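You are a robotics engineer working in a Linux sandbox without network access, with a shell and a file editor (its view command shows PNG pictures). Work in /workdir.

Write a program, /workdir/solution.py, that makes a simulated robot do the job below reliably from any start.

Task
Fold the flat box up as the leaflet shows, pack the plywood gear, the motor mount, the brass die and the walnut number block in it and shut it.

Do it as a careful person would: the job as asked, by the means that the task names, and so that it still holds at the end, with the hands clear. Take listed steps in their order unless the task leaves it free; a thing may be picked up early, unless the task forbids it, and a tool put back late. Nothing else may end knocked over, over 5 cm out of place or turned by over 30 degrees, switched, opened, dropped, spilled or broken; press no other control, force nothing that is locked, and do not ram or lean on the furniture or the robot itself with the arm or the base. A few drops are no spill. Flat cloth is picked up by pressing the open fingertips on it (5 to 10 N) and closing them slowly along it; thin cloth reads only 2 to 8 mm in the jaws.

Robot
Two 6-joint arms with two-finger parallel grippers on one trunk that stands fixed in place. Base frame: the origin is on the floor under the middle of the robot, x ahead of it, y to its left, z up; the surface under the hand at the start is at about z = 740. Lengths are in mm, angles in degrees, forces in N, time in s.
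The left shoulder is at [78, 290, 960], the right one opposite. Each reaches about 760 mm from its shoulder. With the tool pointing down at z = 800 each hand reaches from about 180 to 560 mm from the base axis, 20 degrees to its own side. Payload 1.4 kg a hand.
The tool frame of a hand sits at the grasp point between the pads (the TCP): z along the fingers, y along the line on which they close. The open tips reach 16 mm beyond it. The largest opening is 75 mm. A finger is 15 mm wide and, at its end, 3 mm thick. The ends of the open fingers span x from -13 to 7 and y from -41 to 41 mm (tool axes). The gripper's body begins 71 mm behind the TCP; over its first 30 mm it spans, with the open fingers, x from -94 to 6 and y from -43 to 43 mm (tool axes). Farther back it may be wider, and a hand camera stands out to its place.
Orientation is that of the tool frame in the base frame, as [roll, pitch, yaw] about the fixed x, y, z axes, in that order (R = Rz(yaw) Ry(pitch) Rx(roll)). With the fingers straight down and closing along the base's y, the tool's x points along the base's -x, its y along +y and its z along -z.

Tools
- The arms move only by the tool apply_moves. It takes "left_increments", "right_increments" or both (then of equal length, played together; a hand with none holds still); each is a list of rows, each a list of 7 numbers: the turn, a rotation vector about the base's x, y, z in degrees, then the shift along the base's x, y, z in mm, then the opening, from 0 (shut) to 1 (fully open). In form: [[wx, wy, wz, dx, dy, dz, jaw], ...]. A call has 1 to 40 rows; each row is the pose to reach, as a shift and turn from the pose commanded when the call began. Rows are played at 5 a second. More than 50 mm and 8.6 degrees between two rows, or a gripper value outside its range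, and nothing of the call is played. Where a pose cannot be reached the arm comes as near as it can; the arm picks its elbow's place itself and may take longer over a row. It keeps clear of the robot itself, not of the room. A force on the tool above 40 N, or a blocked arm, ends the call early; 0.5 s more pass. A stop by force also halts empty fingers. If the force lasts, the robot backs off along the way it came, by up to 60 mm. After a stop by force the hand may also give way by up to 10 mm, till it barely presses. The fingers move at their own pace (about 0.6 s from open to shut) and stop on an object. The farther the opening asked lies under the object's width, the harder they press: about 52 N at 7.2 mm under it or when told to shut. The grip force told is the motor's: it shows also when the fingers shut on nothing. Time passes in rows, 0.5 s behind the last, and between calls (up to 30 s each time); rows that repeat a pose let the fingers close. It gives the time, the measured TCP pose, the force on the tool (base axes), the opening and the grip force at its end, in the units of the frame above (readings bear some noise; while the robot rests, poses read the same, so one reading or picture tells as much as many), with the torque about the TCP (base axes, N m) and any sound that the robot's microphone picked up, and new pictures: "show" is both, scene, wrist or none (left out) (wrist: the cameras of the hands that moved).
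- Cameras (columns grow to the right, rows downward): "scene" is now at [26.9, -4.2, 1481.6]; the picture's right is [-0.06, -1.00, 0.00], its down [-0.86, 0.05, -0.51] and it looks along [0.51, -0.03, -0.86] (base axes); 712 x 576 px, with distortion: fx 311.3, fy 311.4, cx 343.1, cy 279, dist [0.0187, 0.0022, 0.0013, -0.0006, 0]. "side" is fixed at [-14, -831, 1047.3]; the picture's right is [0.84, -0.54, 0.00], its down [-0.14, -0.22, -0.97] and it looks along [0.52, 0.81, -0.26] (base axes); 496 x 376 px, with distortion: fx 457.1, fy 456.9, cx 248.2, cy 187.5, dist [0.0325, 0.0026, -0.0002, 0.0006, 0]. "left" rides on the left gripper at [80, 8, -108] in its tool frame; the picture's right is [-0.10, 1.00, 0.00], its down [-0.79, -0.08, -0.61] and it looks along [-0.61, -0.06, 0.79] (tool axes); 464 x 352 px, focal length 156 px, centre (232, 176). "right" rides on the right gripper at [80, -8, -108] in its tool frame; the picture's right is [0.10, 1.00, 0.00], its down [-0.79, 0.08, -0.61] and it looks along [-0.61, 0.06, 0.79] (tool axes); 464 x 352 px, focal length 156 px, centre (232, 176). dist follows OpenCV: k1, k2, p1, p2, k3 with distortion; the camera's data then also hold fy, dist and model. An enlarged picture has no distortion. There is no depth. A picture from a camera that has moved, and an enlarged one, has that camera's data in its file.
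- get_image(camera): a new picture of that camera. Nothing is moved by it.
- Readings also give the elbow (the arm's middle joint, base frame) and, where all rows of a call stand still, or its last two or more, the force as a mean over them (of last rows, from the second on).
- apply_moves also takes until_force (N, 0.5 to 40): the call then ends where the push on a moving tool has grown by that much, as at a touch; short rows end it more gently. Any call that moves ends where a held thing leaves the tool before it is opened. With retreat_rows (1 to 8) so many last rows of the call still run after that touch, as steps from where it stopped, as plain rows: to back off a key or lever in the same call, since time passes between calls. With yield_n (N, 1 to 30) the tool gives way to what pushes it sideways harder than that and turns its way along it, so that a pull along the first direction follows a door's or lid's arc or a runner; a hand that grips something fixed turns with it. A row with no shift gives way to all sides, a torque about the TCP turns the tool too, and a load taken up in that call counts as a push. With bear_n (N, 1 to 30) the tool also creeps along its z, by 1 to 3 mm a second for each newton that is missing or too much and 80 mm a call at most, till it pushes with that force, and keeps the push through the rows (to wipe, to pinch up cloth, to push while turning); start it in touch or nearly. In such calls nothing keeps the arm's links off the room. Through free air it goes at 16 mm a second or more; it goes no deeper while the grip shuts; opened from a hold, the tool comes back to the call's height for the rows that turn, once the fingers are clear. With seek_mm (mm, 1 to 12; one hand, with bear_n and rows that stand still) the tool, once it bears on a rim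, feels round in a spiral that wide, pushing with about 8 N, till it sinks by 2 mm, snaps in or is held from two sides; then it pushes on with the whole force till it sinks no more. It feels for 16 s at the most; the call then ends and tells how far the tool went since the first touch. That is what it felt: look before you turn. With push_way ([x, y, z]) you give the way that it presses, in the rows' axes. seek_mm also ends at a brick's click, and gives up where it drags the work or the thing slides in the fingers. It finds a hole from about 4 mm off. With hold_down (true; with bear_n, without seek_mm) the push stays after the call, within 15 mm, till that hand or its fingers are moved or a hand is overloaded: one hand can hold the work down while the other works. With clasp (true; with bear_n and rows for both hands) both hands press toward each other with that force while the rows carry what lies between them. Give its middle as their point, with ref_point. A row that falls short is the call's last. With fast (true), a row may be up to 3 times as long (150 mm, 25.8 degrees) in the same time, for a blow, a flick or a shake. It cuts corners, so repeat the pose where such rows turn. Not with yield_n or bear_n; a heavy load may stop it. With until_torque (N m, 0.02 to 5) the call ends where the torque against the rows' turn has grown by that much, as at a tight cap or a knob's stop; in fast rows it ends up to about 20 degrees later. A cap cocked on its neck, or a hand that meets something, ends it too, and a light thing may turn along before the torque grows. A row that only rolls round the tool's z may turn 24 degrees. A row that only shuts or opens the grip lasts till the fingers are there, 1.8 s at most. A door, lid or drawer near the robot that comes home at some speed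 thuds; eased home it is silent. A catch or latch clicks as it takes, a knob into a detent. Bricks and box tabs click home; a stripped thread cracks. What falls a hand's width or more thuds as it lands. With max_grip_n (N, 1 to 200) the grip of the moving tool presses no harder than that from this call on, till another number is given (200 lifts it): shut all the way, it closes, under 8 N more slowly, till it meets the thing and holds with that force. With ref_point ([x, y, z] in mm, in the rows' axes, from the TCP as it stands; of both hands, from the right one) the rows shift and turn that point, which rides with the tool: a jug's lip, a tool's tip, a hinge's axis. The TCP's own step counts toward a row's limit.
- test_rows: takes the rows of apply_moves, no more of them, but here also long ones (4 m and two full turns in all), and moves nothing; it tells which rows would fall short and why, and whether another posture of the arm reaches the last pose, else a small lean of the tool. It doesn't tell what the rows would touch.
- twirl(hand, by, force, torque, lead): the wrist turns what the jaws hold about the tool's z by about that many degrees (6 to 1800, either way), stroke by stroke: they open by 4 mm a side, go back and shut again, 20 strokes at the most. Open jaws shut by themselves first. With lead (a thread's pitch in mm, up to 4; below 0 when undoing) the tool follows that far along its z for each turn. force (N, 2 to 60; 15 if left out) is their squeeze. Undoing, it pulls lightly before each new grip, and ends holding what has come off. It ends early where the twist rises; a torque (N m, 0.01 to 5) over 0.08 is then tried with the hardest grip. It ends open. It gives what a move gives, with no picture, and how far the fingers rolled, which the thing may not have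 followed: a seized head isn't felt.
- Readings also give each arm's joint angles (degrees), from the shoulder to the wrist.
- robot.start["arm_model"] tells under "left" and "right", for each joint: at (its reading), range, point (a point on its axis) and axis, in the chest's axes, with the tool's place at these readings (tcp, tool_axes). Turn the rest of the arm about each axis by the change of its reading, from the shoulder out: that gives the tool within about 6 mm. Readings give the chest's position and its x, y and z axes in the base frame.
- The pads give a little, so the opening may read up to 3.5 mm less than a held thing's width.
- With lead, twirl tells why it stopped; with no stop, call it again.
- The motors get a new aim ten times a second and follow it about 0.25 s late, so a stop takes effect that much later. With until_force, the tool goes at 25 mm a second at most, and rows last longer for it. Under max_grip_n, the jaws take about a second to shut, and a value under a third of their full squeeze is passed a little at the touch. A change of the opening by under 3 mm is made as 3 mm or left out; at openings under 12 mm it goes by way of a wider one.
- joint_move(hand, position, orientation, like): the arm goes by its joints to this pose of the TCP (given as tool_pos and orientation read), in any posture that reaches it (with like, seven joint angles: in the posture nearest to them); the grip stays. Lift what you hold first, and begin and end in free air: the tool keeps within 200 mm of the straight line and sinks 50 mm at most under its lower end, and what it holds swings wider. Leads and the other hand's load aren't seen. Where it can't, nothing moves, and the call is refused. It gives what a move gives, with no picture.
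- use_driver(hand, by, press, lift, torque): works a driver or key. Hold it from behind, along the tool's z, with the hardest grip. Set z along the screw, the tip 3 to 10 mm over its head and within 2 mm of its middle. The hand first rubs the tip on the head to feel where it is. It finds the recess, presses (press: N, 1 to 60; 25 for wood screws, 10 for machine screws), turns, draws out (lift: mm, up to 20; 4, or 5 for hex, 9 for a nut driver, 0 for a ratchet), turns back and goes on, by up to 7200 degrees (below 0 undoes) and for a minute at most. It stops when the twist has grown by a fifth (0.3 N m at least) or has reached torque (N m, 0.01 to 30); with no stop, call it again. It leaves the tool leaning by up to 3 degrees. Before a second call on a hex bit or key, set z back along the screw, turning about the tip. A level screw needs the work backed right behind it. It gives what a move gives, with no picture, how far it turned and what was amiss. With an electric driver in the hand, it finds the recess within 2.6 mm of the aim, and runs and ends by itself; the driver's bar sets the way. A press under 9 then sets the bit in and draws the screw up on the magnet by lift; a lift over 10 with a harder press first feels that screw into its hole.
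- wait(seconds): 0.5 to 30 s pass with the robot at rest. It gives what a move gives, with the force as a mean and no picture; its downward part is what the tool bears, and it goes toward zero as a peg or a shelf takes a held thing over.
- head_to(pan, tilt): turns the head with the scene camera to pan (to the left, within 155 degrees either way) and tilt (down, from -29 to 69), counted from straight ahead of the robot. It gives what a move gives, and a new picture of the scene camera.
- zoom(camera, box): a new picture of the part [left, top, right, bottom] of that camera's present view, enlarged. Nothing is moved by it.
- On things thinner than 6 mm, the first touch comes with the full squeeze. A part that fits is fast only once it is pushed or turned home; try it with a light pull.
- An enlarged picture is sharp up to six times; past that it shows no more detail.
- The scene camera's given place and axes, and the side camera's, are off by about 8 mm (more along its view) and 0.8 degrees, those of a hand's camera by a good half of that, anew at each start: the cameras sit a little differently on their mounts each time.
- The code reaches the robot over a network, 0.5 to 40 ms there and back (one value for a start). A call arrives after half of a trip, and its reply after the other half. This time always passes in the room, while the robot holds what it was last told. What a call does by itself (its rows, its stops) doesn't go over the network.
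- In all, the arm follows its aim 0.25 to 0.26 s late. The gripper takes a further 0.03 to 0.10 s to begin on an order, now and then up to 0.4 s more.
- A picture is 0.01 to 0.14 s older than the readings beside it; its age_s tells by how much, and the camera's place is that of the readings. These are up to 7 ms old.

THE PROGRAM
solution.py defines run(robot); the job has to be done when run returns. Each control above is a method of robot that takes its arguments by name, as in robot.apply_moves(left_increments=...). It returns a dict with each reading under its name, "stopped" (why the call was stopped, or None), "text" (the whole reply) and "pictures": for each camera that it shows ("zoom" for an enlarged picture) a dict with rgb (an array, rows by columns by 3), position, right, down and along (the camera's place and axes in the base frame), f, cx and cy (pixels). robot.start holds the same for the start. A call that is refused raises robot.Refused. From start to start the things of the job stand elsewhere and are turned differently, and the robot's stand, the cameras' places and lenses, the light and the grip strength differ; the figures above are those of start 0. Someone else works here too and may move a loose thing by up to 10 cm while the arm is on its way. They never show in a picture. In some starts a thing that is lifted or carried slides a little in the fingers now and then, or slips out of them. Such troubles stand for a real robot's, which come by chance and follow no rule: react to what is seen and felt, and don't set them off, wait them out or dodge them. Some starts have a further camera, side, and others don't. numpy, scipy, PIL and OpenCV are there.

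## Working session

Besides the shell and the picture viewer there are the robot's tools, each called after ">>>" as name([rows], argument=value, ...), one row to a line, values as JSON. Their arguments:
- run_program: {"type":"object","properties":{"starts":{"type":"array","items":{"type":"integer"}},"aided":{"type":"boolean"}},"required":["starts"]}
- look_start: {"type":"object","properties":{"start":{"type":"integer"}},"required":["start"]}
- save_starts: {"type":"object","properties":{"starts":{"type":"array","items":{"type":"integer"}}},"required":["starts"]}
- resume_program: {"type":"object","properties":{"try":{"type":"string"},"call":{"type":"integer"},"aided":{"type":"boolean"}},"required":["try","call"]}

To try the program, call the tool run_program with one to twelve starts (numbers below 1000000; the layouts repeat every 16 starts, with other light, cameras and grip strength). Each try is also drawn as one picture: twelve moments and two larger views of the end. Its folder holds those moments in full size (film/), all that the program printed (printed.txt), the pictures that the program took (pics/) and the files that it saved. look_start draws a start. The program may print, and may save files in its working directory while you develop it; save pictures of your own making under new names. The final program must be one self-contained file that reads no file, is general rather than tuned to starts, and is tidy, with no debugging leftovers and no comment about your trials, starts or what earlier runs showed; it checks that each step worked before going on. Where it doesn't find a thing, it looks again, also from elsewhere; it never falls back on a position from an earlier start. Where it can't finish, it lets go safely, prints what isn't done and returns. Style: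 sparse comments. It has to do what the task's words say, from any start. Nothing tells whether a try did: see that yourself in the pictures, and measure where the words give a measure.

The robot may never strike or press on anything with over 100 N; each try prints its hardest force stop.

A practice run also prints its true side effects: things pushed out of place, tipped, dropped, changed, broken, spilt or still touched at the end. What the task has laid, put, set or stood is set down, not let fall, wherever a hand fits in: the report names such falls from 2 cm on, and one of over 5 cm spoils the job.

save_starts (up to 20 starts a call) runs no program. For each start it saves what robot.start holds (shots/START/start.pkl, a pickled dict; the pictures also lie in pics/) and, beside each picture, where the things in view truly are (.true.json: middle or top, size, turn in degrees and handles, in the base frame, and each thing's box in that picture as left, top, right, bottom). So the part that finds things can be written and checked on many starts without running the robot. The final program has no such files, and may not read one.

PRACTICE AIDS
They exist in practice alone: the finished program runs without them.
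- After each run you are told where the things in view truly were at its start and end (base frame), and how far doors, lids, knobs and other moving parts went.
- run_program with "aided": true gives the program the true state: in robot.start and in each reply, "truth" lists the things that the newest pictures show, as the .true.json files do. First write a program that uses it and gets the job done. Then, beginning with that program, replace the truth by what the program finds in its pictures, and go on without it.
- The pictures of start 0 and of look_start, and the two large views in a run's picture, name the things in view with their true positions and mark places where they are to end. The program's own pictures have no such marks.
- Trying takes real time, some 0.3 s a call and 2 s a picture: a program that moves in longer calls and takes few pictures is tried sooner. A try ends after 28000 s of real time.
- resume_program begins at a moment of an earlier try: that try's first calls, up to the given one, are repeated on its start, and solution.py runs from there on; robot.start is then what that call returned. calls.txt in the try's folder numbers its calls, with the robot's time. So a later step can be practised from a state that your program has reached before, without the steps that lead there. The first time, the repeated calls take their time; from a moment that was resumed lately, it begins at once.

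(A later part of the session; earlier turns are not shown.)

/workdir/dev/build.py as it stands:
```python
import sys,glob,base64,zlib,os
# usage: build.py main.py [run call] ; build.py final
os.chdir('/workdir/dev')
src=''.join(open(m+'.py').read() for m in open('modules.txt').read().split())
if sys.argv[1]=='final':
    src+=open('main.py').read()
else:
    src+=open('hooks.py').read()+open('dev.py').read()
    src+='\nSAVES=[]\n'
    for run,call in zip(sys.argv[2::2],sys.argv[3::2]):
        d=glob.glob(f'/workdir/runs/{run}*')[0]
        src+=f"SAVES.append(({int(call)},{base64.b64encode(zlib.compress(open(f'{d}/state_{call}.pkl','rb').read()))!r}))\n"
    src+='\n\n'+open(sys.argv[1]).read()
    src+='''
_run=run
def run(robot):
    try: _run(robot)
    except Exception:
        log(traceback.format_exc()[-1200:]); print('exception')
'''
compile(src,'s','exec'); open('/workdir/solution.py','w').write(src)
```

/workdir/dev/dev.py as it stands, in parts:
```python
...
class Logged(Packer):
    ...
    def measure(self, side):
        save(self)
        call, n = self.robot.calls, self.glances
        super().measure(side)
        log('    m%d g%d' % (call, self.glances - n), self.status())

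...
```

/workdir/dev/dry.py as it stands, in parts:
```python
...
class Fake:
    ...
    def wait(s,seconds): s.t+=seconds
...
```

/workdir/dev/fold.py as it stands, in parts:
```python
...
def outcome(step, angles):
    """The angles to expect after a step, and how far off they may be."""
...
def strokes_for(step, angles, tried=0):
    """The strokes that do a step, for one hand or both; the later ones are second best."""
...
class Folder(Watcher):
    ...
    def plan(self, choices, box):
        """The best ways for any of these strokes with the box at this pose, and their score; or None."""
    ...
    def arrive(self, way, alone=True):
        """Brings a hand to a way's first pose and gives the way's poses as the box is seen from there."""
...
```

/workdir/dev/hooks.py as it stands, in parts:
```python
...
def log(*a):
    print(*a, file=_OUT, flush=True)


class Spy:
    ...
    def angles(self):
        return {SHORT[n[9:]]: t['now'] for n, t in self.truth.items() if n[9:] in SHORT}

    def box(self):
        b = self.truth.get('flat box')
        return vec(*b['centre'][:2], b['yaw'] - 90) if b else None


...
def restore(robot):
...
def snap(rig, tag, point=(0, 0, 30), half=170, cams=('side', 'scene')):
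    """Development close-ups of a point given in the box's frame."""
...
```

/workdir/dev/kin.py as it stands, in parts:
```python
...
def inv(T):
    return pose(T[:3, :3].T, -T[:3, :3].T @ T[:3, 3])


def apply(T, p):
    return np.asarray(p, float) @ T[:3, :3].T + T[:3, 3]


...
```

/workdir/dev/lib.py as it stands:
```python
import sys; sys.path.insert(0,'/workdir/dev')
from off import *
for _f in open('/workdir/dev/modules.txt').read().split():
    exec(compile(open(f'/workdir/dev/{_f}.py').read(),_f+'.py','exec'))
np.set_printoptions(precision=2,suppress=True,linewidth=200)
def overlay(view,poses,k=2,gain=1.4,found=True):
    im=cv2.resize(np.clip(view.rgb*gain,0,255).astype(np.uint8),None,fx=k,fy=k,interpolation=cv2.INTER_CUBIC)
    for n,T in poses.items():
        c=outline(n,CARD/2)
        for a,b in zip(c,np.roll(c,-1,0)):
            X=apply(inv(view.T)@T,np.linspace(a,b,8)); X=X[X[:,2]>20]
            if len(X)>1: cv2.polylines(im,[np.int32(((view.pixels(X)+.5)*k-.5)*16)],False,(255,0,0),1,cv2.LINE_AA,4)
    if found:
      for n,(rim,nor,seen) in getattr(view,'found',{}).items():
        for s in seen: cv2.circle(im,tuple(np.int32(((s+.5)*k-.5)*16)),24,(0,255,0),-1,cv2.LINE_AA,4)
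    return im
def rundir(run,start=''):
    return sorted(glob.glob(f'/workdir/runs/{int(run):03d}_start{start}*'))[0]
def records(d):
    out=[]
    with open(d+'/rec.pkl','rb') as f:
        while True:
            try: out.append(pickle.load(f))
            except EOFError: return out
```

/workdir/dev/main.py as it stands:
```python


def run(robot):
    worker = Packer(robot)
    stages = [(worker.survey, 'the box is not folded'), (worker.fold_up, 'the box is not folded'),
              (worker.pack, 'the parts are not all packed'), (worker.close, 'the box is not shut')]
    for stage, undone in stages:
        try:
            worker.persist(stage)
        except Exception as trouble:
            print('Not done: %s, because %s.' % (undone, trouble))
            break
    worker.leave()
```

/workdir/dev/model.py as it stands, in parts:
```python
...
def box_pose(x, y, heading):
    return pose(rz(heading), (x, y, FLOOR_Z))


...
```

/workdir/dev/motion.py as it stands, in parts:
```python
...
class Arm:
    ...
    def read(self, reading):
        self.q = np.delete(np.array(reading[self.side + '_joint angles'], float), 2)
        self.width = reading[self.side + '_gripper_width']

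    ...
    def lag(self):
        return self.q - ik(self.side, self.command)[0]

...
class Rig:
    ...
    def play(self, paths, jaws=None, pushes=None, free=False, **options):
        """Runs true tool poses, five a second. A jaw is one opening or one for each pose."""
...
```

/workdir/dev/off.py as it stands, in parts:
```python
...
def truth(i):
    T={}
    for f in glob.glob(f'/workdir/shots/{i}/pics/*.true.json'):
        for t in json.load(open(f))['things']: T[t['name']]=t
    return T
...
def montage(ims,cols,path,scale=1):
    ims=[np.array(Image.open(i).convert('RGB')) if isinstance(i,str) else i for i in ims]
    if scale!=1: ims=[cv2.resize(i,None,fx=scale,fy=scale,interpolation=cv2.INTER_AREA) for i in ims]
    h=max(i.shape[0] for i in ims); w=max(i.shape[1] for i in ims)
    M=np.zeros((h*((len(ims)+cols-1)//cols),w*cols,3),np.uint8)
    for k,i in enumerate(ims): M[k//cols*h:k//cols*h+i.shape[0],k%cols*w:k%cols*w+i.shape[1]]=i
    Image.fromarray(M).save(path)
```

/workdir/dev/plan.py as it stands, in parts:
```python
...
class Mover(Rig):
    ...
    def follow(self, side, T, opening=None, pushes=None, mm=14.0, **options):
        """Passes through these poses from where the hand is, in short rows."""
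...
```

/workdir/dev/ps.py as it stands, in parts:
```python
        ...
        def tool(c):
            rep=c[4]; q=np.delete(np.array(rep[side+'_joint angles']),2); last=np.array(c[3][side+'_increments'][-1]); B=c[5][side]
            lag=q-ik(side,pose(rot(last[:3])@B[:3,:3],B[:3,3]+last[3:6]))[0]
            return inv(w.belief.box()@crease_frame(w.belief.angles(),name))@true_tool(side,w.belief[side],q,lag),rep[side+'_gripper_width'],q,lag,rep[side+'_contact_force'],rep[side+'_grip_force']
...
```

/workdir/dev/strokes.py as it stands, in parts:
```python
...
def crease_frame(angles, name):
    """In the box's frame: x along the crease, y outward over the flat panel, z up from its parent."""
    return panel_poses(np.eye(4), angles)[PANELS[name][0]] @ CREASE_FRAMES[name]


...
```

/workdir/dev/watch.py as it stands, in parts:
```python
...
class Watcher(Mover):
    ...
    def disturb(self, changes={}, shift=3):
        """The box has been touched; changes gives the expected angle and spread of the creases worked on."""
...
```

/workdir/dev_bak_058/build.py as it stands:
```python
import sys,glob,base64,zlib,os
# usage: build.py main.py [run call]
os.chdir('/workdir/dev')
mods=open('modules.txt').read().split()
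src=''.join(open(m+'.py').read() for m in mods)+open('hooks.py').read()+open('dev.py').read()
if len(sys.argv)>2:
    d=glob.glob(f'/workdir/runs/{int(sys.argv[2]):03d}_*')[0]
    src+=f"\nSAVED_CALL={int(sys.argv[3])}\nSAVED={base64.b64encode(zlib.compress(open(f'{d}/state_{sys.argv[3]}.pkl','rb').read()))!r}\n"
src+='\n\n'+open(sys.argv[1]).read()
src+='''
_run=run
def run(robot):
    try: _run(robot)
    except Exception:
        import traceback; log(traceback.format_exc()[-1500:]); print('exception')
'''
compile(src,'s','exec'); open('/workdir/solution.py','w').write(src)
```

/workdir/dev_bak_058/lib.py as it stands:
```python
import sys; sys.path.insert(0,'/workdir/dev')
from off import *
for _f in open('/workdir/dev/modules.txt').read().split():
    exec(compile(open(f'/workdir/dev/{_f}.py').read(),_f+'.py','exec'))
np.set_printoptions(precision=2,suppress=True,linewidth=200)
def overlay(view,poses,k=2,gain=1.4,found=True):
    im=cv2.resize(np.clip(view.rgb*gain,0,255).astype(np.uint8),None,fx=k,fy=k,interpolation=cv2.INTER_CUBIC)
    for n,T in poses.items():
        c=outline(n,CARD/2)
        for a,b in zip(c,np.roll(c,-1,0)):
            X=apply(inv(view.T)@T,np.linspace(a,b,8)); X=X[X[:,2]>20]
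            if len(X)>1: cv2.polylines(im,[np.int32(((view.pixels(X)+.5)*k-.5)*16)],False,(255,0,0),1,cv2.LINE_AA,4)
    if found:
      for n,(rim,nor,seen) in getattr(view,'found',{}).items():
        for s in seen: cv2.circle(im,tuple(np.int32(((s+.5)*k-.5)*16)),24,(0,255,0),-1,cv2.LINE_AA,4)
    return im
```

```bash
cd /workdir/dev; cat e5.py | head -40; sed -n '/^class Mover/,$p' plan.py
```

```text
def run(robot):
    w = Logged(Spy(robot))
    w.wanted = ()
    w.survey()
    wait = w.robot._r.wait
    def peek(seconds):
        r = wait(seconds=seconds)
        w.robot.get_image(camera='scene')
        log('      held', {brief(n): round(w.robot.angles().get(n, -99)) for n in WINGS}, [round(r[s + '_gripper_width'], 1) for s in SIGN], [round(r[s + '_grip_force']) for s in SIGN])
        return r
    w.robot.wait = peek
    for name in WINGS[::-1]:
        for k in range(8):
            a = w.belief[name]
            if a > 55 or not w.take([('prise' if a < 30 else 'bend', name)]):
                break
        for last in (158, 168):
            if w.belief[name] > 55:
                found = w.plan(([overbend_stroke(w.belief.angles(), name, most, last)] for most in (32, 24)), w.belief.box())
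                log('over', last, found and found[0])
                if found:
                    w.steps = Counter(w.tries)
                    w.attempt(w.bend, {name: (88, 8)}, found[1])
class Mover(Rig):
    """Brings the hands to where they work, round whatever is in the way."""

    def __init__(self, robot):
        super().__init__(robot)
        self.room = Room()

    def balls(self, side):
        arm = self.arms[side]
        return arm_balls(side, many_ik(side, arm.aimed()), 75 * arm.jaw)

    def try_go(self, side, goal, opening):
        """Goes to these joint angles by a free way; by a wider one if the robot balks at it."""
        arm = self.arms[side]
        if not arm.in_step and not self.carried:
            self.settle(side)
        for berth in (0, 25):
            start = many_ik(side, arm.aimed())
            widest = max(opening, 75 * arm.jaw, arm.width)
            stops = self.room.route(side, start, goal, widest, self.balls(OTHER[side]), self.belief.panels(), self.carried, berth)
            if stops is None:
                return False
            path = []
            for a, b in zip([start] + stops, stops):
                n = int(np.abs((b - a) * (1.2, 1.2, 1, 0.8, 0.8, 0.7)).max() / 5.5) + 1
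                path += [fk(side, q) for q in np.linspace(a, b, n + 1)[1:]]
            with suppress(Shortfall):
                self.play({side: path + path[-1:]}, {side: opening / 75}, free=True)
                return True
        return False

    def park(self, side, clear_of=None, parks=PARKS):
        for q in parks:
            balls = arm_balls(side, q, 75)
            spare = min(self.room.slack(balls), box_slack(balls, self.belief.panels()))
            if spare > 15 and (clear_of is None or arms_gap(balls, clear_of).min() > 35):
                if self.try_go(side, q, 75 * self.arms[side].jaw):
                    return True
        return False

    def make_room(self, way):
        if arms_gap(self.balls(OTHER[way.side]), way.balls).min() < 30:
            if not self.park(OTHER[way.side], way.balls) and not (self.park(way.side) and self.park(OTHER[way.side], way.balls)):
                raise Mishap('the arms are in each other\'s way')

    def go(self, way, step=0, opening=None, alone=True):
        """Brings a hand to a pose of its way; if it works alone, the other arm may have to give way."""
        move = lambda: self.try_go(way.side, way.q[step], way.opening[step] if opening is None else opening)
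        if not (move() or alone and self.park(OTHER[way.side], way.balls) and move() or self.park(way.side) and move()):
            raise Mishap('there is no free way for the %s hand' % way.side)

    def follow(self, side, T, opening=None, pushes=None, mm=14.0, **options):
        """Passes through these poses from where the hand is, in short rows."""
        arm = self.arms[side]
        T = np.reshape(T, (-1, 4, 4))
        opening = np.broadcast_to(75 * arm.jaw if opening is None else opening, len(T))
        pushes = np.broadcast_to(np.zeros(3) if pushes is None else pushes, (len(T), 3))
        path, jaws, forces, last = [], [], [], (arm.aimed(), 75 * arm.jaw, arm.push)
        for step in zip(T, opening, pushes):
            part = line(last[0], step[0], mm, 7, (step[1] - last[1]) / 9 * last[2].any())
            path += part
            jaws += list(np.linspace(last[1], step[1], len(part) + 1)[1:] / 75)
            forces += list(np.linspace(last[2], step[2], len(part) + 1)[1:])
            last = step
        self.play({side: path}, {side: jaws}, {side: forces}, **options)

    def force(self, side, goal, opening, limit, lag, tries=4, upward=True):
        """Goes to a pose against a load, leaning harder while the hand falls behind. Gives by how much it still does."""
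        for _ in range(tries):
            self.follow(side, goal, opening, mm=10)
            behind = self.arms[side].insist(goal, limit, upward)
            if behind < lag:
                break
        return behind

    def withdraw(self):
        """Lets go and lifts whichever hand is down at the work. A part that is still held is set down first."""
        for side, arm in self.arms.items():
            arm.load, arm.most_lean = np.zeros(6), Arm.most_lean
            for _ in range(3):
                try:
                    self.let_go(side)
                    break
                except Mishap:
                    continue
        self.carried = None

    def let_go(self, side):
        arm = self.arms[side]
        if self.carried and self.carried[0] == side and arm.width > 20:
            back, self.carried = self.carried[1], None
            high = max(arm.tool()[2, 3], back[2, 3] + 75 * (strides(arm.tool(), back, 15, 30) > 1))
            self.follow(side, [lifted(T, (high - T[2, 3]) * UP) for T in (arm.tool(), back)] + [back], 0)
        T = arm.tool()
        if apply(T, TIP)[2] < TABLE_Z + 75:
            self.play({side: [T] * 3}, {side: min(arm.width + 14, 75) / 75 * (arm.width > 1)}, max_grip_n=200)
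            self.follow(side, [lifted(T, -12 * T[:3, 2]), hover(lifted(T, -16 * T[:3, 2]), FLOOR_Z + 95)])

    def leave(self):
        self.withdraw()
        for side in SIGN:
            try:
                self.park(side)
            except Mishap:
                self.withdraw()
```

```bash
cd /workdir/dev; export OMP_NUM_THREADS=1 OPENBLAS_NUM_THREADS=1; cat > e6.py <<'E'
def run(robot):
    w = restore(robot)
    name = 'side-'
    def tell(tag, side, b0, pic=False):
        r = w.reply; arm = w.arms[side]
        w.robot.get_image(camera='scene')
        T = inv(w.belief.box() @ crease_frame(w.belief.angles(), name)) @ arm.tool()
        tips = apply(T, [(0, arm.width / 2, 16), (0, -arm.width / 2, 16)]); tips = tips[np.argsort(tips[:, 1])]
        d = (inv(box_pose(*b0)) @ box_pose(*w.robot.box()))[:2, 3]
        log('  ', tag, 'a%.1f' % w.robot.angles()[name], 'moved', d, 'w%.1f g%.0f' % (arm.width, r[side + '_grip_force']), 'in', tips[0, 1:], 'out', tips[1, 1:], 'roll %.1f' % np.degrees(np.arcsin(T[1, 2])), 'F', np.round(r[side + '_contact_force']), 'z', w.robot.truth['flat box']['centre'][2])
        if pic: snap(w, tag, (0, -120, 10), 70, ('side', side))
    for k in (2, 4, 5, 6, 7):
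        way = w.plan(strokes_for(('prise', name), w.belief.angles()), w.belief.box())[1]
        side, T, opening, pushes = way.side, w.arrive(way), way.opening, way.pushes
        w.robot.get_image(camera='scene'); b0 = w.robot.box()
        w.follow(side, T[:6], opening[:6], pushes[:6], max_grip_n=200)
        tell('landed', side, b0, k == 2)
        w.play({side: T[6:6 + k]}, {side: (opening[6] - 14) / 75}, {side: pushes[6:6 + k]}, max_grip_n=16)
        tell('k%d' % k, side, b0, True)
        w.reply = w.robot.wait(seconds=1); w.arms[side].read(w.reply)
        tell('wait', side, b0)
        w.play({side: [T[5 + k]] * 3}, {side: 1}, max_grip_n=200)
        w.follow(side, T[0], 75)
        w.disturb({name: (3, 5)}); w.measure(side)
E
python3 build.py e6.py 079_start74 93
```

```text
(no output)
```

>>> resume_program(try="079_start74", call=93, aided=true)

```text
start 74: the program ran to its end; ended at 250 s after 81 calls; force stops 0; side effects: none; picture: runs/080_start74/film.png
truly, at the start (base frame, mm): flat box middle [323.0, -173.0, 741.0], turned 138.0 degrees; plywood gear middle [554.0, 11.0, 749.0], turned 29.0 degrees; flat box inside top [322.0, -174.0, 743.0], turned 138.0 degrees; motor mount middle [667.0, -63.0, 748.0], turned 62.0 degrees; brass die middle [580.0, -116.0, 748.0], turned 37.0 degrees; walnut number block middle [675.0, 75.0, 749.0], turned 173.0 degrees; flat box back wall middle [251.0, -253.0, 741.0], turned to -0.0 degrees (shut 90.0, open 0.0); flat box right side middle [239.0, -98.0, 741.0], turned to 0.0 degrees (shut 90.0, open 0.0); flat box right back ear middle [168.0, -178.0, 741.0], turned to 0.0 degrees (shut 90.0, open 0.0); flat box left side middle [406.0, -248.0, 741.0], turned to 0.0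 degrees (shut 90.0, open 0.0); flat box front wall middle [395.0, -93.0, 741.0], turned to -0.0 degrees (shut 90.0, open 0.0); flat box left back ear middle [335.0, -327.0, 741.0], turned to 0.0 degrees (shut 90.0, open 0.0); flat box lid middle [183.0, -329.0, 741.0], turned to 0.0 degrees (shut 90.0, open 0.0); flat box right front ear middle [311.0, -18.0, 741.0], turned to -0.0 degrees (shut 90.0, open 0.0); flat box wall top middle [414.0, -71.0, 741.0], turned to -0.0 degrees (shut 90.0, open 0.0); flat box right lid wing middle [105.0, -263.0, 741.0], turned to 0.0 degrees (shut 90.0, open 0.0)
truly, at the end (base frame, mm): flat box middle [300.0, -164.0, 741.0], turned 140.0 degrees; plywood gear middle [554.0, 11.0, 749.0], turned 29.0 degrees; flat box inside top [298.0, -166.0, 743.0], turned 140.0 degrees; motor mount middle [667.0, -63.0, 748.0], turned 62.0 degrees; brass die middle [580.0, -116.0, 748.0], turned 37.0 degrees; walnut number block middle [675.0, 75.0, 749.0], turned 173.0 degrees; flat box left side middle [386.0, -236.0, 742.0], turned to 0.4 degrees (shut 90.0, open 0.0); flat box left front ear middle [454.0, -153.0, 742.0], turned to 0.2 degrees (shut 90.0, open 0.0); flat box left back ear middle [318.0, -318.0, 742.0], turned to 0.4 degrees (shut 90.0, open 0.0); flat box front wall middle [368.0, -82.0, 742.0], turned to 0.1 degrees (shut 90.0, open 0.0); flat box back wall middle [231.0, -247.0, 742.0], turned to 0.0 degrees (shut 90.0, open 0.0); flat box wall top middle [386.0, -60.0, 742.0], turned to -0.1 degrees (shut 90.0, open 0.0); flat box inner wall middle [405.0, -38.0, 742.0], turned to -0.0 degrees (shut 90.0, open 0.0); flat box right side middle [218.0, -97.0, 758.0], turned to 39.2 degrees (shut 90.0, open 0.0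); flat box left lid wing middle [242.0, -393.0, 742.0], turned to 0.0 degrees (shut 90.0, open 0.0); flat box lid middle [166.0, -326.0, 742.0], turned to -0.0 degrees (shut 90.0, open 0.0)
truly, parts that move: flat box back wall turns from 90 (shut) to 0 (open) degrees: -0 at the start, -0 to 0.1 on the way, 0 at the end; flat box right side turns from 90 (shut) to 0 (open) degrees: 0 at the start, 0 to 79.4 on the way, 39.2 at the end; flat box right back ear turns from 90 (shut) to 0 (open) degrees: 0 at the start, 0 to 0 on the way, -0 at the end; flat box left side turns from 90 (shut) to 0 (open) degrees: 0 at the start, 0 to 12.9 on the way, 0.4 at the end; flat box front wall turns from 90 (shut) to 0 (open) degrees: -0 at the start, -0 to 0.4 on the way, 0.1 at the end; flat box left back ear turns from 90 (shut) to 0 (open) degrees: 0 at the start, 0 to 0.4 on the way, 0.4 at the end; flat box lid turns from 90 (shut) to 0 (open) degrees: 0 at the start, -0.1 to 0 on the way, -0 at the end; flat box right front ear turns from 90 (shut) to 0 (open) degrees: -0 at the start, -0 to -0 on the way, -0 at the end
```

```bash
cd /workdir/dev; export OMP_NUM_THREADS=1 OPENBLAS_NUM_THREADS=1; cut -c1-200 /workdir/runs/080_start74/log.txt; cat > sn.py <<'E'
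from lib import *
import sys
d=glob.glob(f'/workdir/runs/{sys.argv[1]}*')[0]
f=sorted(glob.glob(d+'/snap_*.jpg')); print(len(f))
montage([np.array(Image.open(p)) for p in f[slice(*map(int,sys.argv[2:]))] ] if sys.argv[2:] else [np.array(Image.open(p)) for p in f],3,'/tmp/a.png')
E
python3 sn.py 080
```

```text
   landed a0.1 moved [0. 0.] w74.5 g0 in [-15.7  -0.9] out [58.6 -5.2] roll -3.3 F [-0.  2. 21.] z 741.0
   k2 a0.1 moved [-0.1 -2.8] w61.6 g5 in [-7.6 -2.1] out [54.  -5.1] roll -2.7 F [ 2.  0. 20.] z 741.0
   wait a0.0 moved [-0.1 -2.8] w59.1 g11 in [-6.4 -2.2] out [52.6 -5.1] roll -2.8 F [ 3.  1. 19.] z 741.0
    m110 g0 box 307,-179,48 e-17,2,-0.0 | 
   landed a0.1 moved [0. 0.] w74.5 g0 in [-17.1  -0.2] out [57.3 -4.8] roll -3.6 F [-0.  3. 21.] z 741.0
   k4 a0.8 moved [0. 0.] w57.0 g6 in [-7.3 -0.3] out [49.6 -1.8] roll -1.5 F [ 4. -0. 13.] z 741.0
   wait a2.3 moved [0.1 1.4] w47.6 g8 in [ 0.1 -0.1] out [47.7 -0.6] roll -0.6 F [ 3. -0. 12.] z 741.0
    m125 g0 box 299,-174,49 e-16,1,-0.7 | 
   landed a0.2 moved [0. 0.] w74.5 g0 in [-18.1  -1. ] out [56.3 -4.8] roll -2.9 F [ 1.  1. 22.] z 741.0
   k5 a5.1 moved [-0.8 -0.6] w55.6 g4 in [-6.1  0.3] out [49.5  2.4] roll 2.2 F [ 4. -0. 13.] z 741.0
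   wait a4.6 moved [-0.5  2.2] w46.5 g4 in [-0.2  0.4] out [46.3  2.8] roll 2.9 F [ 4. -1. 11.] z 741.0
    m140 g0 box 288,-167,50 e-17,2,-0.1 | s- -2/0
   landed a0.1 moved [0. 0.] w74.5 g0 in [-18.6  -1.2] out [55.8 -5. ] roll -2.9 F [ 1.  2. 21.] z 742.0
   k6 a9.9 moved [0. 0.] w57.7 g7 in [-7.8  0.6] out [49.3  8.4] roll 7.8 F [ 4. -1. 10.] z 741.0
   wait a0.1 moved [-0.1 -1.4] w45.5 g0 in [-5.1  0.7] out [40.   6.9] roll 7.8 F [ 4.  1. 13.] z 741.0
    m155 g1 box 286,-165,50 e-17,2,-0.1 | 
   landed a0.1 moved [0. 0.] w74.5 g0 in [-17.7   0. ] out [56.6 -4.3] roll -3.3 F [ 1.  3. 22.] z 741.0
   k7 a0.4 moved [-0.6  0.8] w49.0 g0 in [-5.6  1.4] out [41.9 13.3] roll 14.1 F [ 4.  1. 14.] z 741.0
   wait a0.4 moved [0. 0.] w45.8 g0 in [-4.8  1.5] out [39.6 12.7] roll 14.1 F [ 3. -0. 12.] z 741.0
    m172 g0 box 282,-162,50 e-18,2,0.2 | s- -5/0!
12
```

View /tmp/a.png

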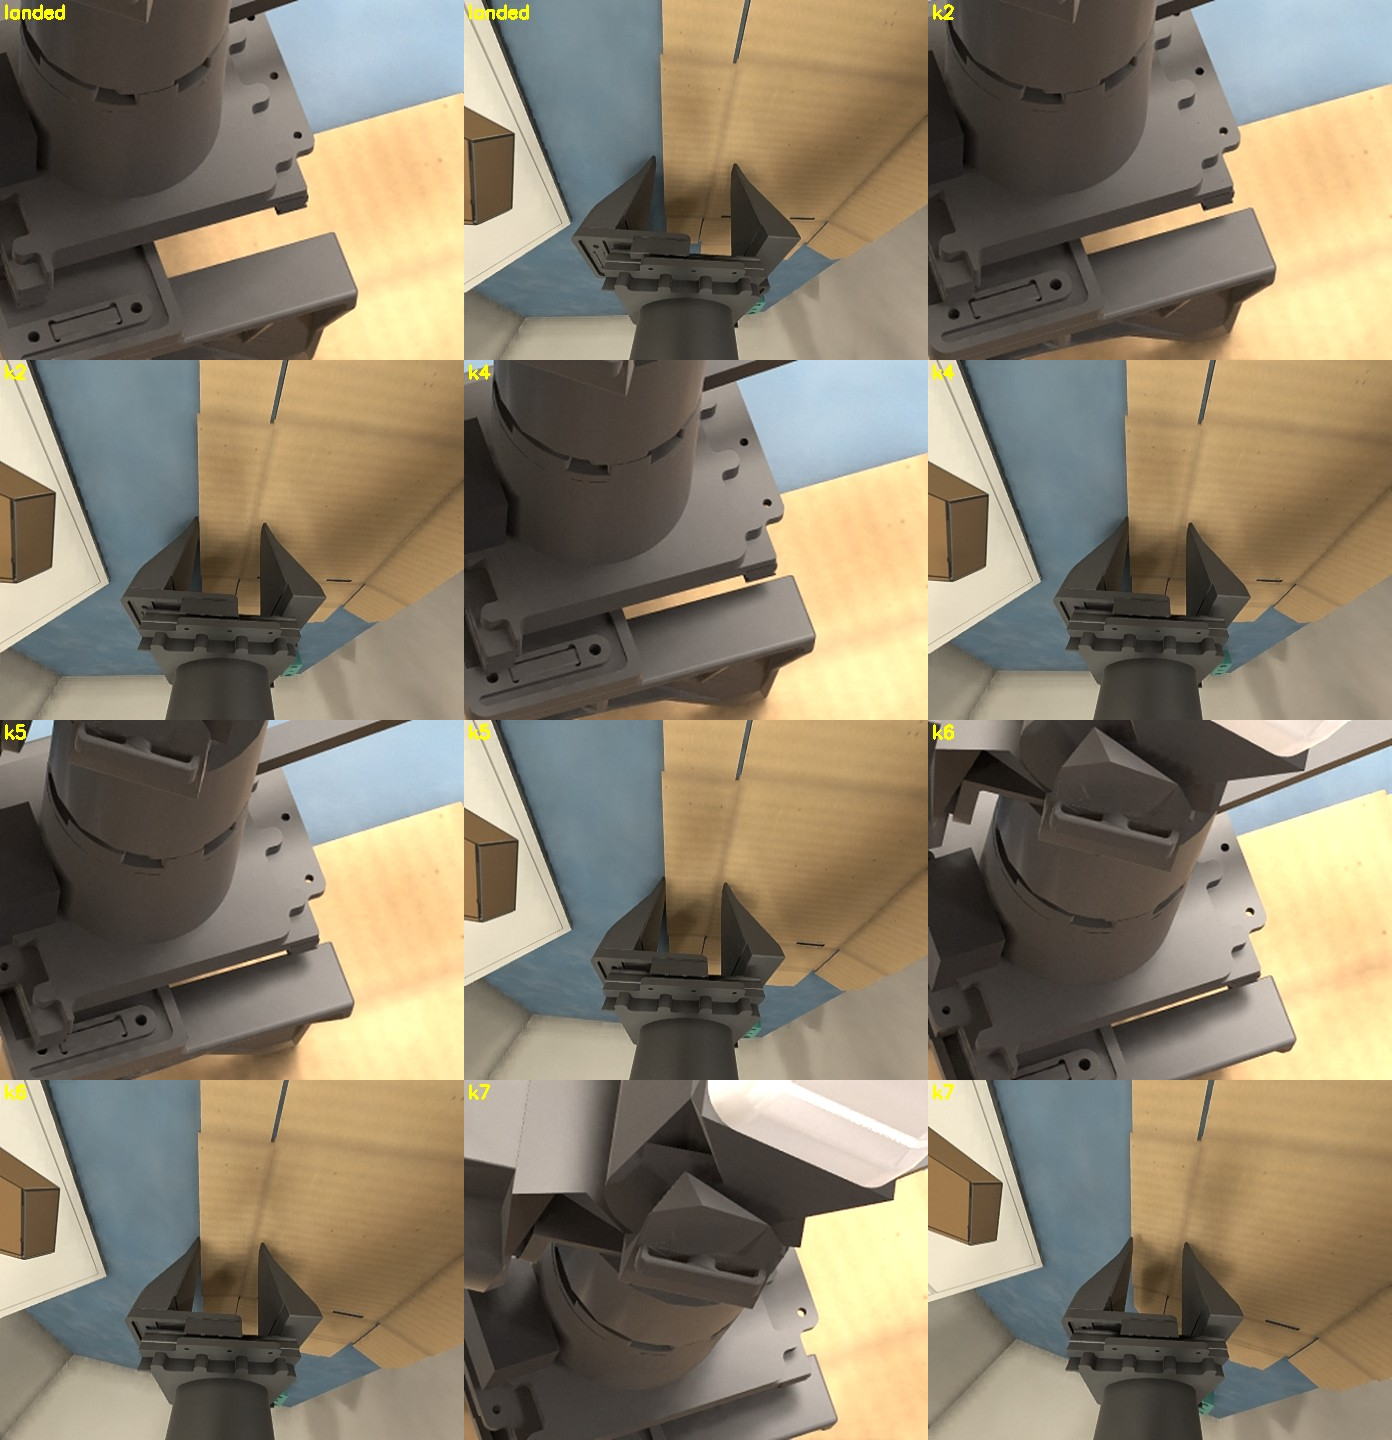

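```bash
cd /workdir/dev; export OMP_NUM_THREADS=1 OPENBLAS_NUM_THREADS=1; sed -n '1,/^class Mover/p' plan.py; grep -n "def compliance" -A14 kin.py; grep -n "STIFFNESS" kin.py
```

```text
PANEL_BOUNDS = {name: (outline(name, -CARD / 2).min(0), outline(name, CARD / 2).max(0)) for name in PANELS}
PARKS = [vec(a, b, c, d, 90, 0) for a in (-5, -25, -45, -70) for b, c, d in ((5, 95, 65), (-20, 90, 70))]


def table_slack(balls, part=np.s_[:]):
    """Clearance beyond what is needed, in mm, as in the two below."""
    height = balls[..., 2] - RADII[part] - TABLE_Z
    return np.where(IS_TIP[part], 8 * (height + 2.5), np.where(IS_FINGER[part], 4 * height, height - 10)).min(-1)


def box_slack(balls, panels, touched=(), part=np.s_[:], keen=4):
    slack = 99
    for name, T in panels.items():
        gap = block_gap(seen_from(T, balls), *PANEL_BOUNDS[name]) - RADII[part]
        near = 99 if name in touched else keen * (gap - 0.5)
        slack = np.minimum(slack, np.where(IS_FINGER[part], near, gap - 5).min(-1))
    return slack


def card_gap(points, panels):
    return np.min([block_gap(apply(inv(T), points), *PANEL_BOUNDS[name]) for name, T in panels.items()], 0)


def shapes_of(angles, changes):
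    """Each panel's poses in the box's frame, for a list of changes to the angles."""
    series = {name: np.array([change.get(name, angles.get(name, 0)) for change in changes]) for name in CREASES}
    return panel_poses(np.tile(np.eye(4), (len(changes), 1, 1)), series)


class Stroke:
    """Ways of doing one thing with one hand, in the box's frame: tool poses [way, step], and for
    each step the opening, the downward push and the box's shape. Ways that foul the box are dropped."""

    def __init__(self, T, opening, shapes, press=0.0, touched=(), cost=0.0):
        self.opening, self.press = (np.broadcast_to(a, T.shape[1]).astype(float) for a in (opening, press))
        self.shapes = shapes
        balls = hand_balls(T, self.opening)
        slack = np.minimum(table_slack(balls + FLOOR_Z * UP, HAND), box_slack(balls, shapes, touched, HAND)).min(1)
        keep = slack > 0
        self.T, self.slack, self.cost = T[keep], slack[keep], np.broadcast_to(cost, len(T))[keep]


class Way:
    """One of a stroke's ways, by one hand."""

    def __init__(self, stroke, side, index, score, q, balls):
        self.side, self.score, self.q, self.balls = side, score, q, balls
        self.T, self.opening, self.pushes = stroke.T[index], stroke.opening, -np.outer(stroke.press, UP)


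class Room:
    """What stands round the box, as blocks (pose, low corner, high corner)."""
    margin = 10

    def __init__(self):
        self.blocks, self.table = {}, None
        self.doubt, self.chance = 0, np.random.default_rng(5)

    @contextmanager
    def without(self, names):
        blocks = {name: self.blocks.pop(name) for name in names if name in self.blocks}
        yield
        self.blocks.update(blocks)

    def inset(self, points):
        """How far inside the table's edge these points lie."""
        return -block_gap(apply(inv(self.table[0]), points), *self.table[1:])

    def slack(self, balls, touched=()):
        slack = np.minimum(body_gap(balls) - 14, table_slack(balls))
        for name, (T, low, high) in self.blocks.items():
            gap = block_gap(seen_from(T, balls), low, high) - RADII
            near = 99 if name in touched else 2 * (gap - 3)
            slack = np.minimum(slack, np.where(IS_FINGER, near, gap - self.margin).min(-1))
        return slack

    def gap(self, points, but=()):
        """How far these points are from the trunk and from what stands round the box."""
        gaps = [block_gap(apply(inv(T), points), low, high) for name, (T, low, high) in self.blocks.items() if name not in but]
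        return np.min(gaps + [block_gap(points, *TRUNK)], 0)

    def ways(self, stroke, box, sides=tuple(SIGN), tried=30, touched=()):
        """A stroke's possible ways with the box at this pose, the best first; with doubt, less surely so."""
        found = []
        for side in sides:
            q = many_ik(side, box @ stroke.T)
            room = 2 * (joint_room(q).min(1) - 5)
            room[np.abs(np.diff(q, axis=1)).max((1, 2), initial=0) > 100] = -1
            slack = np.minimum(room, stroke.slack)
            bonus = 0.1 * np.minimum(room, 40) - stroke.cost - np.maximum(80 - q[..., 2].min(1), 0) / 8
            bonus += self.chance.uniform(-1.5, 1.5, len(q)) * self.doubt
            order = np.argsort(-np.minimum(slack, 12) - bonus)
            order = order[slack[order] > 0]
            if len(order) > tried:
                order = order[np.r_[np.arange(tried // 3), np.linspace(tried // 3, len(order) - 1, tried - tried // 3).astype(int)]]
            balls = arm_balls(side, q[order], stroke.opening)
            slack = np.minimum(slack[order], self.slack(balls, touched).min(1))
            order, balls, slack = order[slack > 0], balls[slack > 0], slack[slack > 0]
            slack = np.minimum(slack, box_slack(seen_from(box, balls[..., ~HAND, :]), stroke.shapes, (), ~HAND).min(1))
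            if stroke.press.any():
                driven = q[order] + deflection(side, q[order], -np.outer(stroke.press, UP))
                slack = np.minimum(slack, body_gap(arm_balls(side, driven, stroke.opening)).min(1) - 12)
                slack = np.minimum(slack, 2 * (joint_room(driven).min(1) - 3))
                slack = np.minimum(slack, self.inset(balls[:, stroke.press > 0][:, :, IS_TIP]).max(2).min(1) - 4)
            found += [Way(stroke, side, i, min(s, 12) + bonus[i], q[i], b) for i, s, b in zip(order, slack, balls) if s > 0]
        return sorted(found, key=lambda way: -way.score)

    def pair(self, ways, hold, box):
        """The best of these ways together with a way of holding by the other hand, and their score."""
        holds, best = self.ways(hold, box, sorted({OTHER[way.side] for way in ways}), 60), None
        for way in ways:
            others = [h for h in holds if h.side != way.side]
            if not others or best and way.score + others[0].score < best[0]:
                continue
            raised, pressed = np.array([h.balls[[0, -1], None] for h in others]).swapaxes(0, 1)
            gaps = np.minimum(arms_gap(pressed, way.balls[::2]).min(1) - 24, arms_gap(raised, way.balls[[-3, -1]]).min(1) - 18)
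            for other, gap in zip(others, gaps):
                score = way.score + other.score + min(gap - 25, 0) / 2
                if gap > 0 and (not best or score > best[0]):
                    best = score, way, other
        return best

    def route(self, side, start, goal, opening, other, boxes, loaded, berth):
        """Joint angles to pass through on a free way from start to goal, or None."""
        def slack(q):
            balls = arm_balls(side, q, opening)
            spare = np.minimum(self.slack(balls), box_slack(balls, boxes, keen=0.7)) - 9
            spare = np.minimum(spare, np.minimum(arms_gap(balls, other), body_gap(balls)) - 18 - berth)
            spare = np.minimum(spare, 2 * (balls[..., IS_TIP, 2].min(-1) - TABLE_Z - 25))
            if loaded:
                load = balls[..., IS_TIP, :].mean(-2) + 10 * UP
                spare = np.minimum(spare, np.minimum(self.gap(load), card_gap(load, boxes)) - 42)
            return np.minimum(spare, 4 * (joint_room(q) - 3))

        ends = np.minimum(slack(np.array([start, goal])) - 3, 0)

        def free(a, b):
            q = np.linspace(a, b, int(np.abs(b - a).max() / 2) + 2)
            floors = [least + 2 * np.maximum(np.abs(q - end).max(1) - 9, 0) for end, least in zip((start, goal), ends)]
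            return (slack(q) >= np.minimum(np.minimum(*floors), 0)).all()

        if free(start, goal):
            return [goal]
        rng = np.random.default_rng(0)
        raised = [many_ik(side, lifted(fk(side, q), (0, 0, z))) for q in (start, goal) for z in (40, 90)]
        around = [end + rng.normal(0, 1, (25, 6)) * (12, 12, 15, 20, 15, 20) for end in (start, goal, (start + goal) / 2)]
        stops = np.concatenate([raised, PARKS, *around])
        stops = stops[slack(stops) > 4]
        length = lambda a, b: np.abs((a - b) * (1.3, 1.3, 1, 0.7, 0.6, 0.4)).max()
        stops = sorted(stops, key=lambda q: length(start, q) + length(q, goal))[:40]
        firsts, lasts = [], []
        for q in stops:
            first, last = free(start, q), free(q, goal)
            if first and last:
                return [q, goal]
            firsts += [q] * int(first)
            lasts += [q] * int(last)
        for a, b in sorted(((a, b) for a in firsts for b in lasts), key=lambda ab: length(start, ab[0]) + length(*ab) + length(ab[1], goal))[:80]:
            if free(a, b):
                return [a, b, goal]


def leanings(most, count, seed=0):
    """Orientations with the fingers within so many degrees of straight down, and their tilts."""
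    rng = np.random.default_rng(seed)
    tilt, toward, yaw = most * rng.random(count) ** 0.7, rng.uniform(0, 360, count), rng.uniform(0, 360, count)
    return turns(2, toward) @ turns(1, tilt) @ turns(2, yaw - toward) @ DOWN, tilt


def hover(T, height=78):
    return lifted(T, np.maximum(height - T[..., 2, 3] - 16 * T[..., 2, 2], 30)[..., None] * UP)


class Mover(Rig):
```

```bash
cd /workdir/dev; export OMP_NUM_THREADS=1 OPENBLAS_NUM_THREADS=1; cat > e7.py <<'E'
PRESS, GRIP, UNDER = 32, 18, 14
def run(robot):
    w = restore(robot)
    name = 'side-'
    def tell(tag, side):
        r = w.reply; arm = w.arms[side]
        w.robot.get_image(camera='scene')
        T = inv(w.belief.box() @ crease_frame(w.belief.angles(), name)) @ arm.tool()
        tips = apply(T, [(0, arm.width / 2, 16), (0, -arm.width / 2, 16)]); tips = tips[np.argsort(tips[:, 1])]
        log('  ', tag, 'a%.1f' % w.robot.angles()[name], 'w%.1f g%.0f' % (arm.width, r[side + '_grip_force']), 'in', tips[0, 1:], 'out', tips[1, 1:], 'roll %.1f' % np.degrees(np.arcsin(T[1, 2])), 'F', np.round(r[side + '_contact_force']), 'lag', arm.lag())
    for k in range(3):
        if w.belief[name] > 33: break
        way = w.plan(strokes_for(('prise', name), w.belief.angles()), w.belief.box())[1]
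        side, T, opening, pushes = way.side, w.arrive(way), way.opening, way.pushes.copy()
        w.follow(side, T[:6], opening[:6], pushes[:6], max_grip_n=200)
        tell('landed', side)
        w.arms[side].most_lean = 14
        pushes[8] *= (18 + PRESS) / 36
        pushes[9:-5] *= PRESS / 18
        w.play({side: T[6:-5]}, {side: (opening[6] - UNDER) / 75}, {side: pushes[6:-5]}, max_grip_n=GRIP)
        tell('rolled', side)
        w.arms[side].most_lean = 7.5
        w.follow(side, T[-5:], opening[-5:], pushes[-5:], max_grip_n=200)
        w.disturb(outcome(('prise', name), w.belief.angles())); w.measure(side)
E
python3 build.py e7.py 079_start74 93
```

```text
(no output)
```

>>> resume_program(try="079_start74", call=93, aided=true)

```text
start 74: the program ran to its end; ended at 214 s after 20 calls; force stops 0; side effects: none; picture: runs/081_start74/film.png
truly, at the start (base frame, mm): flat box middle [323.0, -173.0, 741.0], turned 138.0 degrees; plywood gear middle [554.0, 11.0, 749.0], turned 29.0 degrees; flat box inside top [322.0, -174.0, 743.0], turned 138.0 degrees; motor mount middle [667.0, -63.0, 748.0], turned 62.0 degrees; brass die middle [580.0, -116.0, 748.0], turned 37.0 degrees; walnut number block middle [675.0, 75.0, 749.0], turned 173.0 degrees; flat box back wall middle [251.0, -253.0, 741.0], turned to -0.0 degrees (shut 90.0, open 0.0); flat box right side middle [239.0, -98.0, 741.0], turned to 0.0 degrees (shut 90.0, open 0.0); flat box right back ear middle [168.0, -178.0, 741.0], turned to 0.0 degrees (shut 90.0, open 0.0); flat box left side middle [406.0, -248.0, 741.0], turned to 0.0 degrees (shut 90.0, open 0.0); flat box front wall middle [395.0, -93.0, 741.0], turned to -0.0 degrees (shut 90.0, open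 0.0); flat box left back ear middle [335.0, -327.0, 741.0], turned to 0.0 degrees (shut 90.0, open 0.0); flat box lid middle [183.0, -329.0, 741.0], turned to 0.0 degrees (shut 90.0, open 0.0); flat box right front ear middle [311.0, -18.0, 741.0], turned to -0.0 degrees (shut 90.0, open 0.0); flat box wall top middle [414.0, -71.0, 741.0], turned to -0.0 degrees (shut 90.0, open 0.0); flat box right lid wing middle [105.0, -263.0, 741.0], turned to 0.0 degrees (shut 90.0, open 0.0)
truly, at the end (base frame, mm): flat box middle [319.0, -176.0, 741.0], turned 138.0 degrees; plywood gear middle [554.0, 11.0, 749.0], turned 29.0 degrees; flat box inside top [317.0, -178.0, 743.0], turned 138.0 degrees; motor mount middle [667.0, -63.0, 748.0], turned 62.0 degrees; brass die middle [580.0, -116.0, 748.0], turned 37.0 degrees; walnut number block middle [675.0, 75.0, 749.0], turned 173.0 degrees; flat box left side middle [399.0, -248.0, 756.0], turned to 35.1 degrees (shut 90.0, open 0.0); flat box left front ear middle [470.0, -167.0, 756.0], turned to 0.1 degrees (shut 90.0, open 0.0); flat box left back ear middle [328.0, -327.0, 756.0], turned to 0.2 degrees (shut 90.0, open 0.0); flat box front wall middle [390.0, -96.0, 742.0], turned to 0.4 degrees (shut 90.0, open 0.0); flat box back wall middle [247.0, -257.0, 742.0], turned to 0.0 degrees (shut 90.0, open 0.0); flat box wall top middle [409.0, -75.0, 742.0], turned to -0.0 degrees (shut 90.0, open 0.0); flat box inner wall middle [428.0, -53.0, 742.0], turned to -0.0 degrees (shut 90.0, open 0.0); flat box right side middle [239.0, -106.0, 758.0], turned to 39.5 degrees (shut 90.0, open 0.0); flat box left lid wing middle [254.0, -403.0, 742.0], turned to 0.0 degrees (shut 90.0, open 0.0); box leaflet middle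 [476.0, -488.0, 873.0], turned -139.0 degrees
truly, parts that move: flat box back wall turns from 90 (shut) to 0 (open) degrees: -0 at the start, -0 to 0.2 on the way, 0 at the end; flat box right side turns from 90 (shut) to 0 (open) degrees: 0 at the start, 0 to 39.8 on the way, 39.5 at the end; flat box right back ear turns from 90 (shut) to 0 (open) degrees: 0 at the start, 0 to 0 on the way, 0 at the end; flat box left side turns from 90 (shut) to 0 (open) degrees: 0 at the start, 0 to 68.9 on the way, 35.1 at the end; flat box front wall turns from 90 (shut) to 0 (open) degrees: -0 at the start, -0 to 0.5 on the way, 0.4 at the end; flat box left back ear turns from 90 (shut) to 0 (open) degrees: 0 at the start, 0 to 0.2 on the way, 0.2 at the end; flat box lid turns from 90 (shut) to 0 (open) degrees: 0 at the start, -0.2 to 0 on the way, -0.2 at the end; flat box right front ear turns from 90 (shut) to 0 (open) degrees: -0 at the start, -0 to -0 on the way, -0 at the end
```

```bash
cut -c1-200 /workdir/runs/081_start74/log.txt
```

```text
   landed a0.1 w74.5 g0 in [-16.6  -0.9] out [57.8 -5.3] roll -3.4 F [-1.  2. 21.] lag [ 0.3 -5.3 -3.   2.5  2.2  0.8]
   rolled a17.6 w44.1 g0 in [-9.6 -1.1] out [21.9 29.7] roll 44.3 F [ 2.  2. 20.] lag [-0.3 -5.1 -2.6 -1.8 10.8 -4.9]
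    m101 g0 box 306,-178,48 e-17,2,0.0 | s- 17/18
   landed a17.6 w74.5 g0 in [-16.9  -1. ] out [57.5 -5. ] roll -3.1 F [ 1.  3. 21.] lag [ 0.2 -5.4 -3.   2.3  2.3  0.8]
   rolled a68.4 w44.4 g13 in [-7.3 -0.7] out [23.7 31. ] roll 45.6 F [ 2. -0. 25.] lag [-0.2 -4.8 -2.6 -2.9 12.  -5. ]
    m111 g0 box 302,-174,48 e-17,2,0.3 | s- 35/35
```

```bash
cd /workdir/dev; grep -n "def compliance" -A12 *.py | grep -v "^e\|^old" | cut -d- -f3- | head -30; grep -n "def deflection" -A8 shape.py kin.py; grep -n "^STIFFNESS" shape.py kin.py; cat edit.py
```

```text
final_v1.py:185:def compliance(side, q):
    """Degrees that each soft joint gives for a force (N) and a torque (N m) at the fingertips."""
    shoulder, elbow, pitch, wrist, _, A, R = links(side, q)
    tip, s = wrist + R @ (TCP_IN_WRIST + TIP), SIGN[side]
    joints = [(arm_root(side), s * UP + 0 * tip), (shoulder, A[..., 1]), (elbow, A[..., 1]), (pitch, A[..., 1]),
              (wrist, s * A[..., 0]), (wrist, s * R[..., 2])]
    return np.stack([np.concatenate([np.cross(axis, tip - p) / 1000, axis], -1) for p, axis in joints], -2) / STIFFNESS[:, None]


def deflection(side, q, force):
    return (compliance(side, q)[..., :3] @ force[..., None])[..., 0]



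shape.py:83:def compliance(side, q):
    """Degrees that each soft joint gives for a force (N) and a torque (N m) at the fingertips."""
    shoulder, elbow, pitch, wrist, _, A, R = links(side, q)
    tip, s = wrist + R @ (TCP_IN_WRIST + TIP), SIGN[side]
    joints = [(arm_root(side), s * UP + 0 * tip), (shoulder, A[..., 1]), (elbow, A[..., 1]), (pitch, A[..., 1]),
              (wrist, s * A[..., 0]), (wrist, s * R[..., 2])]
    return np.stack([np.concatenate([np.cross(axis, tip - p) / 1000, axis], -1) for p, axis in joints], -2) / STIFFNESS[:, None]


def deflection(side, q, force):
    return (compliance(side, q)[..., :3] @ force[..., None])[..., 0]


shape.py:92:def deflection(side, q, force):
shape.py-93-    return (compliance(side, q)[..., :3] @ force[..., None])[..., 0]
shape.py-94-
shape.py-95-
shape.py-96-def hand_balls(T, opening):
shape.py-97-    """Centres of the balls that stand for a hand."""
shape.py-98-    finger = FINGER_BALLS[:, :3]
shape.py-99-    local = np.r_[finger, finger * (1, -1, 1), BODY_BALLS[:, :3]]
shape.py-100-    spread = np.outer(np.r_[np.ones(len(finger)), -np.ones(len(finger)), np.zeros(len(BODY_BALLS))], (0, 0.5, 0))
shape.py:7:STIFFNESS = vec(1.15, 1.3, 1.25, 0.25, 0.22, 0.18)
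def sub(f,a,b,n=1):
    f='/workdir/dev/'+f
    s=open(f).read(); assert s.count(a)>=1,(f,a); open(f,'w').write(s.replace(a,b) if n==0 else s.replace(a,b,n))
def between_(f,a,b,new):
    f='/workdir/dev/'+f
    s=open(f).read(); i=s.index(a); j=s.index(b,i) if b else len(s); open(f,'w').write(s[:i]+new+s[j:])
```

```bash
cd /workdir/dev; for d in /workdir/runs/07[89]_start*; do echo -n "$(basename $d): "; for k in "'prise', 'top'" "'roll'" "'sweep', 'back_ear" "'sweep', 'front_ear" "straighten" "'bend', 'side" "'bend', 'flap" "'bend', 'wing" "overbend" "'lift'" "'sweep', 'back'" "'shut'" "carry" " transfer " " rake " MISHAP; do echo -n "$(grep -v relocate $d/log.txt | grep -v 'no way' | grep -c -- "$k") "; done; echo; done; echo "top roll bear fear straighten bside bflap bwing over lift sback shut carry transfer rake MISHAP"; grep -h MISHAP /workdir/runs/079*/log.txt | cut -c1-170 | sed 's/(the readings.*\[/[/' 
```

```text
078_start39: 8 5 2 2 3 4 1 2 3 1 1 4 2 6 1 2 
078_start48: 5 1 2 2 2 2 1 2 3 3 1 1 2 8 4 2 
078_start49: 3 1 2 2 2 3 2 2 3 2 2 1 1 5 0 2 
078_start50: 4 1 2 2 3 4 1 2 2 1 1 1 1 13 1 6 
078_start51: 7 0 2 2 3 2 0 0 0 0 0 0 3 28 0 22 
078_start53: 3 5 2 2 2 2 1 2 2 1 8 0 5 2 3 3 
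078_start56: 2 1 2 2 3 4 1 2 4 2 1 1 2 4 0 1 
078_start57: 9 1 2 2 2 2 1 2 4 1 1 0 3 6 0 3 
078_start60: 4 1 2 2 3 5 1 2 3 1 1 0 3 5 1 3 
078_start61: 6 5 3 2 2 4 1 2 2 2 1 1 1 6 4 3 
078_start63: 4 1 2 2 2 3 1 2 2 1 1 1 1 5 3 0 
078_start78: 4 1 2 2 2 2 2 2 3 2 1 1 1 9 2 2 
079_start66: 3 1 2 2 2 3 1 2 3 2 1 1 1 7 1 0 
079_start67: 5 1 2 3 4 2 1 2 2 2 1 1 4 7 0 1 
079_start68: 7 1 2 2 3 3 1 2 4 2 1 1 3 6 2 2 
079_start69: 2 3 2 2 2 3 1 2 2 3 1 1 2 6 2 1 
079_start70: 5 5 2 2 2 3 1 2 3 2 1 1 1 7 0 5 
079_start71: 5 5 2 2 4 3 1 2 5 2 1 1 2 5 2 4 
079_start72: 2 2 2 2 4 4 1 2 3 3 1 1 1 4 0 1 
079_start73: 5 3 2 2 4 3 1 2 3 2 1 1 2 7 0 1 
079_start74: 0 0 0 0 0 0 0 0 0 0 0 0 0 0 0 1 
079_start75: 4 4 2 2 2 4 2 2 4 2 2 1 1 6 0 5 
079_start76: 3 1 2 2 2 3 1 2 3 2 1 2 3 7 1 0 
079_start77: 3 1 2 2 2 3 1 2 2 2 1 1 1 9 3 3 
top roll bear fear straighten bside bflap bwing over lift sback shut carry transfer rake MISHAP
    MISHAP stopped in row 9 (right hand): the force on the tool passed its limit at 40 N ['sweep'
    MISHAP the box is not as it was ['bend', 'arrive']
    MISHAP the box is not as it was ['bend', 'arrive']
    MISHAP stopped in row 3 (right hand): the arm was blocked; the commanded pose is now the measured one ['roll', 'press_home', 'follow', 'play', 'send', 'send']
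    MISHAP stopped in row 1 (right hand): the arm was blocked (hand on something outside); the commanded pose is now the measured one ['roll', 'press_home', 'follow', 'pl
    MISHAP a pose is out of reach ['roll', 'follow', 'play', 'send', 'send']
    MISHAP a pose is out of reach ['prise', 'follow', 'play', 'send', 'send']
    MISHAP a pose is out of reach ['prise', 'follow', 'play', 'send', 'send']
    MISHAP a pose is out of reach ['prise', 'follow', 'play', 'send', 'send']
    MISHAP the front wall does not roll over ['roll']
    MISHAP a pose is out of reach ['roll', 'follow', 'play', 'send', 'send']
    MISHAP stopped in row 11 (right hand): the force on the tool passed its limit at 40 N ['bend',
    MISHAP stopped in row 14 (right hand): the force on the tool passed its limit at 40 N ['prise'
    MISHAP stopped in row 8 (right hand): the force on the tool passed its limit at 40 N ['prise'
    MISHAP the front wall does not roll over ['roll']
  STAGE MISHAP Trouble the side does not come right ['fold_up', 'take', 'take']
    MISHAP stopped in row 11 (right hand): the force on the tool passed its limit at 40 N ['bend',
    MISHAP a pose is out of reach ['roll', 'follow', 'play', 'send', 'send']
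    MISHAP stopped in row 11 (right hand): the force on the tool passed its limit at 40 N ['bend',
    MISHAP the box is not as it was ['sweep', 'pin', 'arrive']
    MISHAP the brass die is not in the jaws ['transfer']
    MISHAP the walnut number block is not where it was ['transfer', 'close_in']
    MISHAP stopped in row 10 (right hand): the arm was blocked; the commanded pose is now the measured one ['transfer', 'go', '<lambda>', 'try_go', 'play', 'send', 'send'
    MISHAP the brass die is not in the jaws ['transfer']
```

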